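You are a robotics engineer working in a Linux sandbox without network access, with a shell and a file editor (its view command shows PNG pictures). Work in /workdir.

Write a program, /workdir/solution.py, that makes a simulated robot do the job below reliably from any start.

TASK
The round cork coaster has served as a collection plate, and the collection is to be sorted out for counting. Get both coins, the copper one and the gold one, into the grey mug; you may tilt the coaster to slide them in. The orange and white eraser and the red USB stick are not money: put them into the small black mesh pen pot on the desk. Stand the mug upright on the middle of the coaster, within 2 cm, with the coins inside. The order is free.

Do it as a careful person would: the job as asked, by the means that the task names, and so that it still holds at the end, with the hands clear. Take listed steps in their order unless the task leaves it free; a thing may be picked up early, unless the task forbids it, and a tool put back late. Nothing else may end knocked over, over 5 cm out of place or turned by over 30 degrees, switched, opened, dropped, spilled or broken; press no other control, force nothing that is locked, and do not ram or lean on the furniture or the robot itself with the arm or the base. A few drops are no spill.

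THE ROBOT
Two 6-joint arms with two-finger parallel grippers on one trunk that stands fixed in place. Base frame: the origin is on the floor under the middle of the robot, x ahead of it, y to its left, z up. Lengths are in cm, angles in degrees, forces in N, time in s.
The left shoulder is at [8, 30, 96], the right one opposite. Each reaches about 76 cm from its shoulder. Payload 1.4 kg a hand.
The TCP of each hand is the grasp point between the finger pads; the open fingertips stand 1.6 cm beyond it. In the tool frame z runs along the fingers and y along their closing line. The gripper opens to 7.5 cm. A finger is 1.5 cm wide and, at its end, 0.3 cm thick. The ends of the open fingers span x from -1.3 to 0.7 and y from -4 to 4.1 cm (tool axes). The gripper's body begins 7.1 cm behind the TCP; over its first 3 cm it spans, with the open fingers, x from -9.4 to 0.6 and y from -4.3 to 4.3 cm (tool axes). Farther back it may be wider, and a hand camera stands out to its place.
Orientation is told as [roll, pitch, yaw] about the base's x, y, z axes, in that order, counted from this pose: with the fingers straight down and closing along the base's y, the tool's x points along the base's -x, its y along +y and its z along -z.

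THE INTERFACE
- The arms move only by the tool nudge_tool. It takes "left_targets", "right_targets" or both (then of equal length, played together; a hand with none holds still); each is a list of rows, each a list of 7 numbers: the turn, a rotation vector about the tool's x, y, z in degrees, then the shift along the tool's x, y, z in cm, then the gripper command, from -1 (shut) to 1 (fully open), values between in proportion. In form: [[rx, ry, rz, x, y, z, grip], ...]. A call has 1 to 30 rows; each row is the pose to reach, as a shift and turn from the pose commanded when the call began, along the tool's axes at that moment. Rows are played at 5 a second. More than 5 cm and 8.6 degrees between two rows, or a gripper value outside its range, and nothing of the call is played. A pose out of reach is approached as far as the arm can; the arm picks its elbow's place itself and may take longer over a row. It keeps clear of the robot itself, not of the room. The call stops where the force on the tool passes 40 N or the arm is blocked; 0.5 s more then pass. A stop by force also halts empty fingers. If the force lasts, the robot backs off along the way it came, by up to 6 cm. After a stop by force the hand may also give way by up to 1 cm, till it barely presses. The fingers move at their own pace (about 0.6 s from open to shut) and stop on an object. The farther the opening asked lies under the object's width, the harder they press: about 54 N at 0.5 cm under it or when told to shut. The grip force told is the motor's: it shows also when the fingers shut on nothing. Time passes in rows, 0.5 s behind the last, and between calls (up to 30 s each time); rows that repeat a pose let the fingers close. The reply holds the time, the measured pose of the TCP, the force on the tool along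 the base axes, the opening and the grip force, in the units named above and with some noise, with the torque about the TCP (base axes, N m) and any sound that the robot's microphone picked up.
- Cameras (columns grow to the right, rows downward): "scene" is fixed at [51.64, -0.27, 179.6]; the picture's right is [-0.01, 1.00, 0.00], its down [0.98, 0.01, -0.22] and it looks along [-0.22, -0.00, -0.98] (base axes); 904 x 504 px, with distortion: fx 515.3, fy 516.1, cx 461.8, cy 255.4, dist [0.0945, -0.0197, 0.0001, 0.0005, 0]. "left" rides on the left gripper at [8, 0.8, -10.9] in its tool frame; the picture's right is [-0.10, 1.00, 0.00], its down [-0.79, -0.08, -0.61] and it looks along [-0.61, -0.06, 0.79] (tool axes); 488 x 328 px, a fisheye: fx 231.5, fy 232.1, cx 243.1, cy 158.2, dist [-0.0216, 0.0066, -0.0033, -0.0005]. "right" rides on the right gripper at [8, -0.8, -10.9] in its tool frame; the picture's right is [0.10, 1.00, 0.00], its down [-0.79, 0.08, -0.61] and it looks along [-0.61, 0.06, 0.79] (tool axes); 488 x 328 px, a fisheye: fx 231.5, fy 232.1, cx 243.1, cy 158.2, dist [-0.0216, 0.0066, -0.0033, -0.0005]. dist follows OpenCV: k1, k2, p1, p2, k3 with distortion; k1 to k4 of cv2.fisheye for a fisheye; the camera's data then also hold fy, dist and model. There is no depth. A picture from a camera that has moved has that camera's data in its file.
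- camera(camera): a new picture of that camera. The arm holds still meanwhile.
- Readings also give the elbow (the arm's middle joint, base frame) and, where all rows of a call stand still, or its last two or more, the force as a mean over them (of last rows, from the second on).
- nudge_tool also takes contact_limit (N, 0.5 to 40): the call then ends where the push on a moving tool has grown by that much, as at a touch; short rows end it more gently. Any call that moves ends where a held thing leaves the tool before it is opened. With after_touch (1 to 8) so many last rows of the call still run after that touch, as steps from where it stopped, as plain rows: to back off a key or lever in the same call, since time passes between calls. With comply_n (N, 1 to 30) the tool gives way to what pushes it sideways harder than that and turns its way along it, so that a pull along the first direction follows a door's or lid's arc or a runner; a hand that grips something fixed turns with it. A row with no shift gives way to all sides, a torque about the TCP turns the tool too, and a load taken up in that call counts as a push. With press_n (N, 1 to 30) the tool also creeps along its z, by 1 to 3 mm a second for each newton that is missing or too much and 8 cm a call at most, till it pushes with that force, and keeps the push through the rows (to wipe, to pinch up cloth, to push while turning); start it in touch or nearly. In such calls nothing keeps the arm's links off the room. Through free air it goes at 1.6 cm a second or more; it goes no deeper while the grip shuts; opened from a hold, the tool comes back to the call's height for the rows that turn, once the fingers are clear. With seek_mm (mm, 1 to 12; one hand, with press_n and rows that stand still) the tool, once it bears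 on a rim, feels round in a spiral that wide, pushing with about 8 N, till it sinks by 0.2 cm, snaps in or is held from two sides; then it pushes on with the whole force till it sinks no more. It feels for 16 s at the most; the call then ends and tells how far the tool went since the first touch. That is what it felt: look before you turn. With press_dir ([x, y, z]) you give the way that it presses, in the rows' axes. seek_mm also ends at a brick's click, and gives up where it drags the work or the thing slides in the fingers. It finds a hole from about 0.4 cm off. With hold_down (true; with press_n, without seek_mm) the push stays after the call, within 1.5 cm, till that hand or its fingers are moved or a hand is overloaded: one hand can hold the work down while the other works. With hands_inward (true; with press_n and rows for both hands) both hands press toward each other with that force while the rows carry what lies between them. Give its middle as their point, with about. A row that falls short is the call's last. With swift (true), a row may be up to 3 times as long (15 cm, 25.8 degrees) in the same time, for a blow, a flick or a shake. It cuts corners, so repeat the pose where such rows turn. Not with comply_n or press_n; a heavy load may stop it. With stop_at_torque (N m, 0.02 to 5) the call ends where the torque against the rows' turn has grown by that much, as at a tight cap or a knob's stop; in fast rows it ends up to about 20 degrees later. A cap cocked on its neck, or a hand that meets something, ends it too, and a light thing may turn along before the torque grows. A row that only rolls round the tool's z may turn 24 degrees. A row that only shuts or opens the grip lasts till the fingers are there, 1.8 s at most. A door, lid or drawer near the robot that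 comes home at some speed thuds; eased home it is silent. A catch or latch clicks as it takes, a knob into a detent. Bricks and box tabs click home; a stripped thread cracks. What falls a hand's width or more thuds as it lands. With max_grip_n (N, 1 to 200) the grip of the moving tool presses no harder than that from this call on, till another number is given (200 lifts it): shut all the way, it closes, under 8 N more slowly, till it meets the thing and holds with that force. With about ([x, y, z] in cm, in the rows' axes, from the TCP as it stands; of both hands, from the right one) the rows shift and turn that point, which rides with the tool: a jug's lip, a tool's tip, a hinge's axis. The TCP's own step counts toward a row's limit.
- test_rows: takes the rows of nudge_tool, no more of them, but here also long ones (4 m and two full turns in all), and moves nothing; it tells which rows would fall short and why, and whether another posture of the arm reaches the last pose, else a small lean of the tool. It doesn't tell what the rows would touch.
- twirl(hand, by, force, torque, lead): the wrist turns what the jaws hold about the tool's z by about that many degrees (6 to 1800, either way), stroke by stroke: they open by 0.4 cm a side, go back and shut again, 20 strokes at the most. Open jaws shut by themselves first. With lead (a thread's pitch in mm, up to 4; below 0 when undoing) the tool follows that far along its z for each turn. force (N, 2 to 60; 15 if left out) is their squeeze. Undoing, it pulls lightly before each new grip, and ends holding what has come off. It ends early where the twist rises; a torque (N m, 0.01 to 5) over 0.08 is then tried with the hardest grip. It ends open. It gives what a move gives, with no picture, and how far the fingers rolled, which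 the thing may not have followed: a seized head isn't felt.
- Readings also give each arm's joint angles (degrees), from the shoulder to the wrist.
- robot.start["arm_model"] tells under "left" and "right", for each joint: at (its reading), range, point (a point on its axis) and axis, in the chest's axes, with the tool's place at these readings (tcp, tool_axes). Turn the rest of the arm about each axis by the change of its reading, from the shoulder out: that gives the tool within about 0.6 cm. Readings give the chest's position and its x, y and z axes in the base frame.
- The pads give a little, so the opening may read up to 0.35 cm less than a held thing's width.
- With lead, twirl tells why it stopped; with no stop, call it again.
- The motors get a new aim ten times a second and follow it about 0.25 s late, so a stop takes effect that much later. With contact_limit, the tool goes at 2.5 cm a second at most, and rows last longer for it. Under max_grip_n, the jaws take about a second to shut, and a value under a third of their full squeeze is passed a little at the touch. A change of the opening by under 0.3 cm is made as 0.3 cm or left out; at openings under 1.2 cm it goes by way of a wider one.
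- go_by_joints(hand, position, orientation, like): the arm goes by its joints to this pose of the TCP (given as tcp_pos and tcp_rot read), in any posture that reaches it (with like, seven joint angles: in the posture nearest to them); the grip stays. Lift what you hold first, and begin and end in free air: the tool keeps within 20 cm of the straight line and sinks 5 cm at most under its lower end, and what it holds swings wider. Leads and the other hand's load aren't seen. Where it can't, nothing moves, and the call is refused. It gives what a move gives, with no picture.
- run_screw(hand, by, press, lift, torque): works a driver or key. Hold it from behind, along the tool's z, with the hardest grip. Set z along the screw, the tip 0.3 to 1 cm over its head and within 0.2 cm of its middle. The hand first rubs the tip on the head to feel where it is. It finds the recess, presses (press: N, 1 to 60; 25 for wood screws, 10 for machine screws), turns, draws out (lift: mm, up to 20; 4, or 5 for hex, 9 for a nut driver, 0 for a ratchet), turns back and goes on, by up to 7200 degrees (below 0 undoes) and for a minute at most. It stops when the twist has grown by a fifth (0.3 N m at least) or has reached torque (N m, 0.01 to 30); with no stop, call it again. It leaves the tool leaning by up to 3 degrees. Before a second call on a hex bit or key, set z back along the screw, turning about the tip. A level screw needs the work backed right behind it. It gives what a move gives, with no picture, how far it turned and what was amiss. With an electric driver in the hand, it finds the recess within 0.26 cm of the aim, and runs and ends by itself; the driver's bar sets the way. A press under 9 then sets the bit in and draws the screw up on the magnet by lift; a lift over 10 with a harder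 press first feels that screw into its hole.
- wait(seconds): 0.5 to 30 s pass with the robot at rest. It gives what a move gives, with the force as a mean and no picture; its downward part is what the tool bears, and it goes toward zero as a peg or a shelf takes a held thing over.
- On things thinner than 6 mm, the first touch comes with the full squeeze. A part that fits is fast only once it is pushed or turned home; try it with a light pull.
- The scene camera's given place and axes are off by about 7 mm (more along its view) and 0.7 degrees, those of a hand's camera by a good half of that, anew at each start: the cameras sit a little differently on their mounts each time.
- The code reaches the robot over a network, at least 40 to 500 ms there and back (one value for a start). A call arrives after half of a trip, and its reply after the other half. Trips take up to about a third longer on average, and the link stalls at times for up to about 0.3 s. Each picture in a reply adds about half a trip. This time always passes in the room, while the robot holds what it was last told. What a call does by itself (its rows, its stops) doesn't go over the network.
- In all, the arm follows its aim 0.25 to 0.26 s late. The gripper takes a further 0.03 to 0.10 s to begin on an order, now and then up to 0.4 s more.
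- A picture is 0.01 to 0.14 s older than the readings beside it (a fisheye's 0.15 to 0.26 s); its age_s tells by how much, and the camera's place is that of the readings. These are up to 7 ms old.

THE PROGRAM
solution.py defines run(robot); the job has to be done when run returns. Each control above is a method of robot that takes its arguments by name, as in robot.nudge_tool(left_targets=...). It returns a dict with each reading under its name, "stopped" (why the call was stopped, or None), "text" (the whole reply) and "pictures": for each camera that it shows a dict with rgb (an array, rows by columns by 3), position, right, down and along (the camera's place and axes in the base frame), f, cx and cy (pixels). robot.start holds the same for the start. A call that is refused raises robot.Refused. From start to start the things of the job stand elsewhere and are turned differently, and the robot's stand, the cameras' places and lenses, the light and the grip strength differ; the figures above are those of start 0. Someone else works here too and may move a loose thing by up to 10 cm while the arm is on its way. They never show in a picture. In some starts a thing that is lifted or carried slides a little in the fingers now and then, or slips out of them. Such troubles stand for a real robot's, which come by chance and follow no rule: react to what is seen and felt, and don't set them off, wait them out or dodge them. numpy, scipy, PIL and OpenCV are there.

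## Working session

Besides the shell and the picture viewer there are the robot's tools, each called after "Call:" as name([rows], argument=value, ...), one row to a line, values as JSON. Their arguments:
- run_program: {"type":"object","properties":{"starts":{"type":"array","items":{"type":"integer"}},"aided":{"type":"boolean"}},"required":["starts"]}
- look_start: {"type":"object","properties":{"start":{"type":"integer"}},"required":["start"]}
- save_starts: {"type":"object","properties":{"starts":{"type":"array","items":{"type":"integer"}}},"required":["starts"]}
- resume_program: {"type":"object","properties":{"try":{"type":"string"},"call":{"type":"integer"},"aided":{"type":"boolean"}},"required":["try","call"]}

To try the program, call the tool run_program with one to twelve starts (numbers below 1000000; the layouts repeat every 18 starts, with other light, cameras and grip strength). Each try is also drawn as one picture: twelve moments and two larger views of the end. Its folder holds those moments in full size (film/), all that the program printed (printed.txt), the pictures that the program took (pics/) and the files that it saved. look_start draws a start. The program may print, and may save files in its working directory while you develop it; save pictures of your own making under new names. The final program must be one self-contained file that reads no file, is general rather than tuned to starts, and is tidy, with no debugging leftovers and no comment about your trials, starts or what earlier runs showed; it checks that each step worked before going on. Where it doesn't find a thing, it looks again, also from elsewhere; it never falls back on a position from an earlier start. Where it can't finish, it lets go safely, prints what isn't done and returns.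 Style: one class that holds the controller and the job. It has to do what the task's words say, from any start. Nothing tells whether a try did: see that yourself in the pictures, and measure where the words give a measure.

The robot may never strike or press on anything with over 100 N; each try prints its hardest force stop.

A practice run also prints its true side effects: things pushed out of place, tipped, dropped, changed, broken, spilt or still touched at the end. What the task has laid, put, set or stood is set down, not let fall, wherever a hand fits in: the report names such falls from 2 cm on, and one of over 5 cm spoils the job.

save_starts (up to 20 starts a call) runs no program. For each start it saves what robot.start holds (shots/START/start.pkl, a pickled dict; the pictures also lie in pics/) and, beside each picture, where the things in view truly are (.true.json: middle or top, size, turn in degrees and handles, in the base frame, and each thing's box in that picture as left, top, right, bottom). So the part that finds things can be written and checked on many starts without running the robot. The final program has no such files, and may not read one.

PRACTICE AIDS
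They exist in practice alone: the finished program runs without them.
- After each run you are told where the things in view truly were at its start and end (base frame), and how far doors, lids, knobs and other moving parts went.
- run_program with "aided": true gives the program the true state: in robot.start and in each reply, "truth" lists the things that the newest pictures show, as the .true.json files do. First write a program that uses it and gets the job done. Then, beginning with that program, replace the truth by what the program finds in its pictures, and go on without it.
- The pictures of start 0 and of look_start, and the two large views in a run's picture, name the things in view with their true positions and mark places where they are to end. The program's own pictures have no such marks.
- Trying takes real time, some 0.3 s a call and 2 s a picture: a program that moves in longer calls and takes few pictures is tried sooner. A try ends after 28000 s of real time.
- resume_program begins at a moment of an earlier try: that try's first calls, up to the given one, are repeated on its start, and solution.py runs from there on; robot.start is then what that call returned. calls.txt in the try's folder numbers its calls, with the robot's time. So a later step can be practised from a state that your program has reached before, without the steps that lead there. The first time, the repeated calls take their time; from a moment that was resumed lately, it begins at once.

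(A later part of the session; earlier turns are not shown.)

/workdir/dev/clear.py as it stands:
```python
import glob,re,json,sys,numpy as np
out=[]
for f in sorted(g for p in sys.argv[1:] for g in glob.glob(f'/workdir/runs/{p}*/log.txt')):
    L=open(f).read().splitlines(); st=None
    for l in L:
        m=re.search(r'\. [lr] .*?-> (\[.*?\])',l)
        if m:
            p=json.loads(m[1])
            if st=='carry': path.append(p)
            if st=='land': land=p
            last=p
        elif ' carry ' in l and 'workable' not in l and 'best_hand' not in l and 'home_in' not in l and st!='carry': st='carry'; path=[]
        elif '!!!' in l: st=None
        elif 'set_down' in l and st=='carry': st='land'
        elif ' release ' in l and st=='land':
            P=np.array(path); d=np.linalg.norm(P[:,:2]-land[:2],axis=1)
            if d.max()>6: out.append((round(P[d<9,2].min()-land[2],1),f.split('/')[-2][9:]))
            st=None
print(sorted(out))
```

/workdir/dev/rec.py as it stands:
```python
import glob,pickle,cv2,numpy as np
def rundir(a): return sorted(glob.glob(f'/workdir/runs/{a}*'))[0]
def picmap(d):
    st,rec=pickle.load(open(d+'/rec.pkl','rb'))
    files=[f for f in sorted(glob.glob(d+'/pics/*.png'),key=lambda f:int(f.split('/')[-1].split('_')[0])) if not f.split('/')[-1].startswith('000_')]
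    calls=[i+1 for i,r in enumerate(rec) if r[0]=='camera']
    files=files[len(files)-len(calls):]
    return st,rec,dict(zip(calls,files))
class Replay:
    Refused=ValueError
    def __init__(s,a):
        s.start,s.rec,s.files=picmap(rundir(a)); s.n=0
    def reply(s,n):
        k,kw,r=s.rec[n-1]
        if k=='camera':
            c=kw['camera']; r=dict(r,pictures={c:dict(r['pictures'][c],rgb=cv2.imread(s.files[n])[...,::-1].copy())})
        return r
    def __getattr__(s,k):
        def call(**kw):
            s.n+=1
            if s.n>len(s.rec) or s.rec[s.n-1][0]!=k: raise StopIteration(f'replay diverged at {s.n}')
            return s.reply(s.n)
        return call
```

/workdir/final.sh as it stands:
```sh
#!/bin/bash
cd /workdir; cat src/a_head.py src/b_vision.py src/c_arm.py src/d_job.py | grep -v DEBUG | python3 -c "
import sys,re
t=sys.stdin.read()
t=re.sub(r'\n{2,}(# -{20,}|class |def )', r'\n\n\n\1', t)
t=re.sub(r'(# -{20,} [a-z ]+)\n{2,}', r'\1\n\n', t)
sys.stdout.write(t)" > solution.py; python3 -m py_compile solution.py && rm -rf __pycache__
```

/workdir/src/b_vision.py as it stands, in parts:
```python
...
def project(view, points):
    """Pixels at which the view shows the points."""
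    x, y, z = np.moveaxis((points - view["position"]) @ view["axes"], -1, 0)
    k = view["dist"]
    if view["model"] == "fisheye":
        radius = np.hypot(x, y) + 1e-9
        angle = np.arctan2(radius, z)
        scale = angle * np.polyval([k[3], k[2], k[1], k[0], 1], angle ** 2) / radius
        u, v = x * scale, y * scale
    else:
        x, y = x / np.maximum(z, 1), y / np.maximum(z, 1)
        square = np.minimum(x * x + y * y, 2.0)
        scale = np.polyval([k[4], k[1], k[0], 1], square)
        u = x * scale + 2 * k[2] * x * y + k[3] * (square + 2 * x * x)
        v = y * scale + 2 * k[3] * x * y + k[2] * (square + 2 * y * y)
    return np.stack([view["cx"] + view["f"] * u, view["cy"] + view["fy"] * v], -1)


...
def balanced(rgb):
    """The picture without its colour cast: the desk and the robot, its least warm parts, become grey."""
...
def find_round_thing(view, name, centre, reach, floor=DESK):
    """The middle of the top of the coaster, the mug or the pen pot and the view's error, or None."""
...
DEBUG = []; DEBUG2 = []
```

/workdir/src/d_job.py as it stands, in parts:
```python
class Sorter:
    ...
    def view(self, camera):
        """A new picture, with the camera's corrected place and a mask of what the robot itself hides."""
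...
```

```bash
cd /workdir; cat dev/t6.py | head -30; cat > dev/t9.py <<'EOF'
import sys,numpy as np
sys.path.insert(0,'/workdir/dev'); from rec import *
for tag,root in (('old','/workdir/dev/src_031'),('new','/workdir/src')):
    M={}; exec(''.join(open(f'{root}/{f}.py').read() for f in('a_head','b_vision','c_arm','d_job')),M)
    r=Replay('034_start2007'); S=M['Sorter'](r)
    for n in (15,95):
        r.n=n-1; S.reading=r.rec[n-2][2]; v=S.view('scene')
        for c in ([35.6,-26.6,84.5],[25.8,-9.6,84.5]):
            M['DEBUG'].clear(); f=M['find_round_thing'](v,'mug',np.array(c),12); print(tag,n,c,f and f[0].round(1),M['DEBUG'])
EOF
python3 dev/t9.py
```

```text
# replay a run up to a call, with its own code, and hand the Sorter and the view to the present code
import sys,io,contextlib; sys.path.insert(0,'/workdir/dev')
from rec import *
def upto(run,n):
    R=Replay(run); G={}; exec(open(rundir(run)+'/solution.py').read().split('# emulated slips')[0],G); S=G['Sorter']; f=S.view; box={}
    if '_BLIND' in G: G['_BLIND']+=eval(open(rundir(run)+'/printed.txt').read().split('BLIND ')[1].split('\n')[0])
    class Stop(BaseException): pass
    def g(self,c):
        v=f(self,c)
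        if R.n>=n: box.update(S=self,v=v); raise Stop
        return v
    S.view=g
    try:
        with contextlib.redirect_stdout(io.StringIO()): G['run'](R,'/tmp/replay.txt')
    except Stop: pass
    N={}; exec(''.join(open(f'/workdir/src/{f}.py').read() for f in('a_head','b_vision','c_arm','d_job')),N)
    s=N['Sorter'](R); s.__dict__.update(box['S'].__dict__)
    return N,s,box['v']
if __name__=='__main__':
    N,s,v=upto(sys.argv[1],int(sys.argv[2])); name=sys.argv[3]; old=s.places[name]
    print(old,s.spot(v,name),s.places[name],N['DEBUG'])
    im=np.clip(v['rgb']*1.3,0,255).astype(np.uint8).copy(); im[v['clear']<.5]=im[v['clear']<.5]//2+np.uint8([40,0,0])
    for c,col in((old,(0,255,0)),(s.places[name],(255,255,0))):
        for p in N['project'](v,N['cylinder'](c,3.9,9.5)): cv2.circle(im,p.astype(int).tolist(),1,col,-1)
    cv2.imwrite('/workdir/dev/v.png',im[...,::-1])
old 15 [35.6, -26.6, 84.5] [25.8 -9.6 84.5] [('mug', 0.64)]
old 15 [25.8, -9.6, 84.5] None [('mug', 0.42)]Traceback (most recent call last):
  File "/workdir/dev/t9.py", line 7, in <module>
    r.n=n-1; S.reading=r.rec[n-2][2]; v=S.view('scene')
                                        ~~~~~~^^^^^^^^^
  File "<string>", line 917, in view
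  File "<string>", line 923, in scene_view
KeyError: 'left_joint angles'
```

```bash
cd /workdir; sed -i "s/S.reading=r.rec\[n-2\]\[2\]/S.reading=[x[2] for x in r.rec[:n-1] if x[0]!='camera'][-1]/" dev/t9.py; python3 dev/t9.py; python3 - <<'EOF'
import glob,re,json,numpy as np
n=0
for f in sorted(glob.glob('/workdir/runs/0[23]*/log.txt')):
    if f.split('/')[-2]<'024': continue
    last={}; n+=1
    for l in open(f):
        m=re.search(r'spot <(\w+)> (mug|coaster|pen pot) (\S*).*=> True (\[.*?\])',l)
        if m:
            p=np.array(json.loads(m[4]))
            if m[2] in last and np.abs(p-last[m[2]])[:2].max()>11: print(f.split('/')[-2],last[m[2]],re.sub(' +',' ',l)[:120].strip())
            last[m[2]]=p
        if 'grasp' in l and ' mug ' in l: last.pop('mug',None)
print(n,'logs')
EOF
```

```text
old 15 [35.6, -26.6, 84.5] [25.8 -9.6 84.5] [('mug', 0.64)]
old 15 [25.8, -9.6, 84.5] None [('mug', 0.42)]
old 95 [35.6, -26.6, 84.5] [26.2 -9.8 84.5] [('mug', 0.62)]
old 95 [25.8, -9.6, 84.5] None [('mug', 0.45)]
new 15 [35.6, -26.6, 84.5] None [('mug', 0.4)]
new 15 [25.8, -9.6, 84.5] None [('mug', 0.42)]
new 95 [35.6, -26.6, 84.5] None [('mug', 0.41)]
new 95 [25.8, -9.6, 84.5] None [('mug', 0.43)]
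027_start22 [43.5  4.5 84.4] [ 20 25] spot <right> mug => True [57.4,-11.3,84.4] 310.00 sh[0.0,0.0,-0.7] [(mug, 0.76), (share, 0.72, [-1.3, -2.1, 0.1
027_start22 [ 57.4 -11.3  84.4] [ 25 30] spot <right> mug => True [50.9,1.4,84.4] 310.00 sh[0.0,0.0,-0.9] [(mug, 0.72), (share, 0.36, [-0.5, 1.9, -0.1])
028_start27 [ 35.6 -25.6  84.5] [ 17 23] spot <scene> mug 12 True => True [25.6,-8.6,84.5] 270.00 [(mug, 0.61)]
028_start27 [25.6 -8.6 84.5] [ 19 27] spot <scene> mug 12 True => True [35.6,-25.4,85.1] 270.00 [(mug, 0.87)]
028_start27 [ 35.6 -25.4  85.1] [ 70 94] spot <scene> mug 12 True => True [25.4,-8.4,84.5] 270.00 [(mug, 0.68)]
028_start27 [25.4 -8.4 84.5] [ 72 98] spot <scene> mug 12 True => True [35.6,-25.4,85.1] 270.00 [(mug, 0.84)]
028_start27 [ 35.6 -25.4  85.1] [ 98 139] spot <scene> mug 12 True => True [26.8,-8.4,84.5] 270.00 [(mug, 0.67)]
028_start27 [26.8 -8.4 84.5] [130 186] spot <right> mug => True [35.6,-25.4,85.1] 270.00 sh[-0.4,1.0,-0.7] [(mug, 0.95), (share, 0.76, [1.0, 1.2, -0.
028_start27 [ 35.6 -25.4  85.1] [147 208] spot <scene> mug 12 True => True [27.0,-8.4,84.5] 270.00 [(mug, 0.69)]
028_start27 [27.  -8.4 84.5] [149 212] spot <scene> mug 12 True => True [35.6,-25.4,85.1] 270.00 [(mug, 0.84)]
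034_start2007 [ 35.6 -26.6  84.5] [ 15 20] spot <scene> mug 12 True => True [25.8,-9.6,84.5] 270.00 [(mug, 0.64)]
034_start2007 [25.8 -9.6 84.5] [ 43 56] spot <right> mug => True [35.8,-26.4,85.1] 270.00 sh[-0.1,0.1,-0.7] [(mug, 0.92), (share, 0.76, [0.8, 1.5, -0.6
56 logs
```

Call:
run_program(starts=[2007,2025])

```text
start 2007: the program ran to its end; ended at 298 s after 246 calls; force stops 0; side effects: none; picture: runs/035_start2007/film.png
truly, at the start (base frame, cm): coin middle [22.0, -7.5, 75.7], turned -1.0 degrees; mug middle [35.4, -28.2, 79.7], turned -90.0 degrees; coin middle [26.0, -7.5, 75.7], turned -1.0 degrees; eraser middle [38.1, -58.9, 75.6], turned -88.0 degrees; pen pot middle [30.9, -50.2, 79.9], turned -92.0 degrees; red usb stick middle [21.5, -48.5, 75.4], turned 98.0 degrees; coaster top [24.0, -7.0, 75.6], turned -1.0 degrees; desk lamp middle [39.6, 39.2, 95.5], turned 85.0 degrees; pen middle [43.3, -25.0, 75.5], turned -88.0 degrees; earbud case lid middle [45.5, -40.0, 77.1], turned to -0.0 degrees (shut 0.0, open 105.0); long watch strap middle [47.7, -25.0, 75.2], turned to 0.8 degrees (shut -20.0, open 75.0); earbud case middle [45.5, -40.0, 75.8], turned -98.0 degrees; desk lamp switch middle [33.5, 44.0, 77.2], slid to -0.0 (shut 0.0, open 0.2); smart watch middle [47.5, -18.5, 75.5], turned 2.0 degrees; control key middle [55.9, -29.8, 77.6], slid to -0.0 (shut 0.0, open 0.4); system key middle [55.8, -32.1, 77.6], slid to -0.0 (shut 0.0, open 0.4)
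truly, at the end (base frame, cm): coin middle [24.8, -8.0, 76.6], turned 7.0 degrees; mug middle [25.3, -8.3, 80.3], turned -84.0 degrees; coin middle [25.1, -7.0, 76.4], turned 10.0 degrees; eraser middle [30.5, -50.2, 76.0], turned 87.0 degrees; pen pot middle [30.8, -50.1, 79.9], turned -91.0 degrees; red usb stick middle [29.1, -49.0, 76.8], turned 177.0 degrees; coaster top [24.6, -7.2, 75.6], turned -1.0 degrees; desk lamp middle [39.6, 39.2, 95.5], turned 85.0 degrees; pen middle [43.3, -25.0, 75.5], turned -88.0 degrees; earbud case lid middle [45.5, -40.0, 77.1], turned to -0.0 degrees (shut 0.0, open 105.0); long watch strap middle [47.7, -25.0, 75.2], turned to 0.8 degrees (shut -20.0, open 75.0); earbud case middle [45.5, -40.0, 75.8], turned -98.0 degrees; desk lamp switch middle [33.5, 44.0, 77.2], slid to -0.0 (shut 0.0, open 0.2); smart watch middle [47.5, -18.5, 75.5], turned 2.0 degrees; control key middle [55.9, -29.8, 77.6], slid to -0.0 (shut 0.0, open 0.4); system key middle [55.8, -32.1, 77.6], slid to -0.0 (shut 0.0, open 0.4)
truly, parts that move: earbud case lid turns from 0 (shut) to 105 (open) degrees: -0 at the start, -0 to -0 on the way, -0 at the end; long watch strap turns from -20 (shut) to 75 (open) degrees: 0.8 at the start, 0.8 to 0.8 on the way, 0.8 at the end; desk lamp switch slides from 0 (shut) to 2 (open) mm: -0 at the start, -0 to -0 on the way, -0 at the end; control key slides from 0 (shut) to 4 (open) mm: -0 at the start, -0 to -0 on the way, -0 at the end; system key slides from 0 (shut) to 4 (open) mm: -0 at the start, -0 to -0 on the way, -0 at the end; buckle watch strap turns from -20 (shut) to 75 (open) degrees: 0.9 at the start, 0.9 to 0.9 on the way, 0.9 at the end; second control key slides from 0 (shut) to 4 (open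) mm: -0 at the start, -0 to -0 on the way, -0 at the end; menu key slides from 0 (shut) to 4 (open) mm: -0 at the start, -0 to -0 on the way, -0 at the end
The job is done.
calls 246, clock 297, cpu 17

start 2025: the program ran to its end; ended at 316 s after 285 calls; force stops 0; side effects: none; picture: runs/035_start2025/film.png
truly, at the start (base frame, cm): coin middle [22.0, -7.5, 75.7], turned -1.0 degrees; mug middle [35.4, -28.2, 79.7], turned -90.0 degrees; coin middle [26.0, -7.5, 75.7], turned -1.0 degrees; eraser middle [38.1, -58.9, 75.6], turned -88.0 degrees; pen pot middle [30.9, -50.2, 79.9], turned -92.0 degrees; red usb stick middle [21.5, -48.5, 75.4], turned 98.0 degrees; coaster top [24.0, -7.0, 75.6], turned -1.0 degrees; desk lamp middle [39.6, 39.2, 95.5], turned 85.0 degrees; pen middle [43.3, -25.0, 75.5], turned -88.0 degrees; earbud case lid middle [45.5, -40.0, 77.1], turned to -0.0 degrees (shut 0.0, open 105.0); long watch strap middle [47.7, -25.0, 75.2], turned to 0.8 degrees (shut -20.0, open 75.0); earbud case middle [45.5, -40.0, 75.8], turned -98.0 degrees; desk lamp switch middle [33.5, 44.0, 77.2], slid to -0.0 (shut 0.0, open 0.2); smart watch middle [47.5, -18.5, 75.5], turned 2.0 degrees; control key middle [55.9, -29.8, 77.6], slid to -0.0 (shut 0.0, open 0.4); system key middle [55.8, -32.1, 77.6], slid to -0.0 (shut 0.0, open 0.4)
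truly, at the end (base frame, cm): mug middle [25.3, -8.8, 80.3], turned -94.0 degrees; eraser middle [31.2, -50.5, 76.5], turned 75.0 degrees; pen pot middle [31.1, -50.1, 79.9], turned -90.0 degrees; red usb stick middle [29.7, -48.8, 77.1], turned 165.0 degrees; coaster top [25.0, -6.5, 75.6], turned -2.0 degrees; desk lamp middle [39.6, 39.2, 95.5], turned 85.0 degrees; pen middle [43.3, -25.0, 75.5], turned -88.0 degrees; earbud case lid middle [45.5, -40.0, 77.1], turned to -0.0 degrees (shut 0.0, open 105.0); long watch strap middle [47.7, -25.0, 75.2], turned to 0.8 degrees (shut -20.0, open 75.0); earbud case middle [45.5, -40.0, 75.8], turned -98.0 degrees; desk lamp switch middle [33.5, 44.0, 77.2], slid to -0.0 (shut 0.0, open 0.2); smart watch middle [47.5, -18.5, 75.5], turned 2.0 degrees; control key middle [55.9, -29.8, 77.6], slid to -0.0 (shut 0.0, open 0.4); system key middle [55.8, -32.1, 77.6], slid to -0.0 (shut 0.0, open 0.4); alt key middle [55.7, -34.5, 77.6], slid to -0.0 (shut 0.0, open 0.4); shift key middle [57.7, -30.8, 77.6], slid to -0.0 (shut 0.0, open 0.4)
truly, parts that move: earbud case lid turns from 0 (shut) to 105 (open) degrees: -0 at the start, -0 to -0 on the way, -0 at the end; long watch strap turns from -20 (shut) to 75 (open) degrees: 0.8 at the start, 0.8 to 0.8 on the way, 0.8 at the end; desk lamp switch slides from 0 (shut) to 2 (open) mm: -0 at the start, -0 to -0 on the way, -0 at the end; control key slides from 0 (shut) to 4 (open) mm: -0 at the start, -0 to -0 on the way, -0 at the end; system key slides from 0 (shut) to 4 (open) mm: -0 at the start, -0 to -0 on the way, -0 at the end; buckle watch strap turns from -20 (shut) to 75 (open) degrees: 0.9 at the start, 0.9 to 0.9 on the way, 0.9 at the end; alt key slides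 from 0 (shut) to 4 (open) mm: -0 at the start, -0 to -0 on the way, -0 at the end; shift key slides from 0 (shut) to 4 (open) mm: -0 at the start, -0 to -0 on the way, -0 at the end
The job is done.
calls 285, clock 316, cpu 19
```

```bash
cd /workdir; python3 dev/clear.py 035; for s in 2007 2025; do grep -c 'mug.*True \[2[56]\.[0-9],-[89]\.[0-9],84.5' runs/035_start$s/log.txt; grep 'grasp\| release \|!!!' runs/035_start$s/log.txt | sed 's/  */ /g' | cut -c1-34 | tr '\n' ';'; echo; done
cat > dev/mugzoom2.py <<'EOF'
# enlarge the mug in the scene pictures of a run (only where the picture there changes)
import sys,glob,json,cv2,numpy as np
exec(''.join(open(f'/workdir/src/{f}.py').read() for f in('a_head','b_vision')))
rows=[]
for arg in sys.argv[1:]:
    run,x,y=arg.split(','); d='/workdir/runs/'+run; ims=[]
    for f in sorted(glob.glob(d+'/pics/*scene.png'),key=lambda f:int(f.split('/')[-1].split('_')[0])):
        c=json.load(open(f[:-4]+'.json')); im=cv2.imread(f)
        v=dict(c,model='pinhole',rgb=balanced(im[...,::-1]),position=np.array(c['position']),pivot=np.array(c['position']),doubt=(0,0),axes=np.column_stack([c[k] for k in('right','down','along')]),clear=np.ones(im.shape[:2],np.float32))
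        DEBUG.clear(); r=find_round_thing(v,'mug',np.array([float(x),float(y),84.5]),22)
        if not r or DEBUG[0][1]<0.8: continue
        u,w=project(v,r[0]).astype(int); z=cv2.resize(im[w-25:w+25,u-25:u+25],(150,150),interpolation=cv2.INTER_CUBIC)
        core=cv2.GaussianBlur(z,(0,0),3)[40:110,40:110].astype(int)
        if ims and np.abs(core-last).max()<28: continue
        last=core; cv2.putText(z,run[9:]+':'+f.split('/')[-1][:3],(3,12),0,.4,(0,255,255)); ims.append(z)
    ims=ims[:8]; rows.append(np.hstack(ims+[ims[0]*0]*(8-len(ims))))
cv2.imwrite('/workdir/dev/v.png',np.vstack(rows))
EOF
python3 dev/mugzoom2.py 035_start2025,30,-16
```

```text
[(np.float64(0.5), '2007'), (np.float64(1.0), '2025')]
0
[ 39 49] grasp right coin (1.80,2.;[ 52 65] release right 0.70;[ 82 101] grasp right coin (1.80,2;[ 96 118] release right 0.70;[123 153] grasp right mug (0.10,1.;[145 177] release right 3.00;[179 220] grasp right eraser (0.80;[194 236] release right 0.90;[225 275] grasp right USB stick (0;[240 290] release right 0.90;
0
[ 29 32] grasp right coin (1.80,2.;[ 43 48] release right 0.70;[ 98 115] grasp right coin (1.80,2;[116 133] release right 0.70;[131 151] grasp right mug (0.10,1.;[155 174] release right 3.00;[175 197] grasp left mug (0.10,1.5;[186 208] release left 3.00;[219 245] grasp right eraser (0.80;[234 260] release right 0.90;[264 296] grasp right USB stick (0;[279 310] release right 0.90;
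```

View /workdir/dev/v.png

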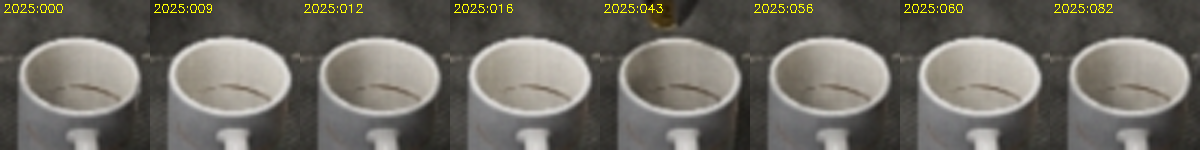

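```bash
cd /workdir; grep 'spot <\(left\|right\)> mug' runs/035_start2025/log.txt | cut -c1-10 | tr '\n' ' '; ./sheet 035_start2025 $(grep 'spot <\(left\|right\)> mug' runs/035_start2025/log.txt | cut -c2-4 | tail -4 | head -3)
```

```text
[ 37    43 [106   126 [110   128 [126   146 [166   190 [170   193 
```

View /workdir/dev/v.png

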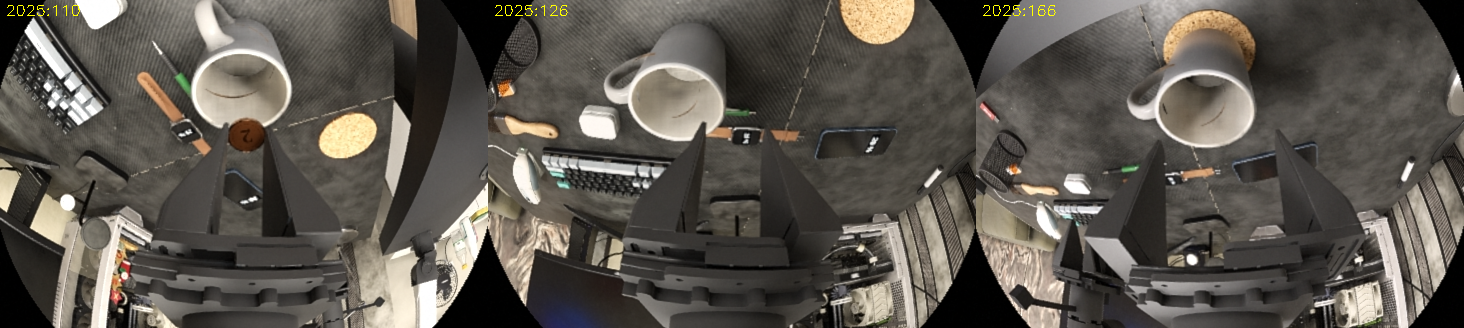

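```bash
cd /workdir; cp -r src dev/src_035; ./final.sh; cp solution.py dev/final_036.py; diff dev/final_033.py solution.py; grep -c 'DEBUG\|DEV' solution.py; md5sum solution.py
```

```text
250,251c250
<     The state is that centre and the error of the view. Gives the middle of the first circle,
<     the error and the share of the outline that lies on edges.
---
>     The state is that centre and the error of the view. Gives both, and the share of the outline that lies on edges.
272c271
<     return at_height(state, circles[0][1]), state[2:], float((np.abs(misfit) < 1.0).sum() / len(shape))
---
>     return state[:2], state[2:], float((np.abs(misfit) < 1.0).sum() / len(shape))
289,291c288,291
<         outer, _, _, points = ring(whiteness, MUG_RADIUS, floor + MUG_HEIGHT, 0.15, 0.045, True)
<         if view["model"] != "fisheye":
<             return outer, points
---
>         outer, rgb, seen, points = ring(whiteness, MUG_RADIUS, floor + MUG_HEIGHT, 0.15, 0.045, True)
>         if view["model"] != "fisheye":  # from afar, only its greyness tells it from the coaster
>             cork = disc_mean(saturation(rgb), seen, MUG_RADIUS / step)
>             return outer * np.clip((0.3 - cork) / 0.1, 0, 1), points
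326,328c326,328
<     place, error, share = fit_circles(view, feature(view["rgb"]), np.r_[place[:2], guess], circles,
<                                       name != "pen pot", reaches)
<     return (place, error) if share > (0.35 if name == "mug" else 0.2) else None
---
>     middle, error, share = fit_circles(view, feature(view["rgb"]), np.r_[place[:2], guess], circles,
>                                        name != "pen pot", reaches)
>     return (at_height(middle, place[2]), error) if share > (0.35 if name == "mug" else 0.2) else None
994c994
<                 return True
---
>                 place = at_height(self.places[name], place[2])
0
5043467f56b18fa08428f4dd72a273a7  solution.py
```

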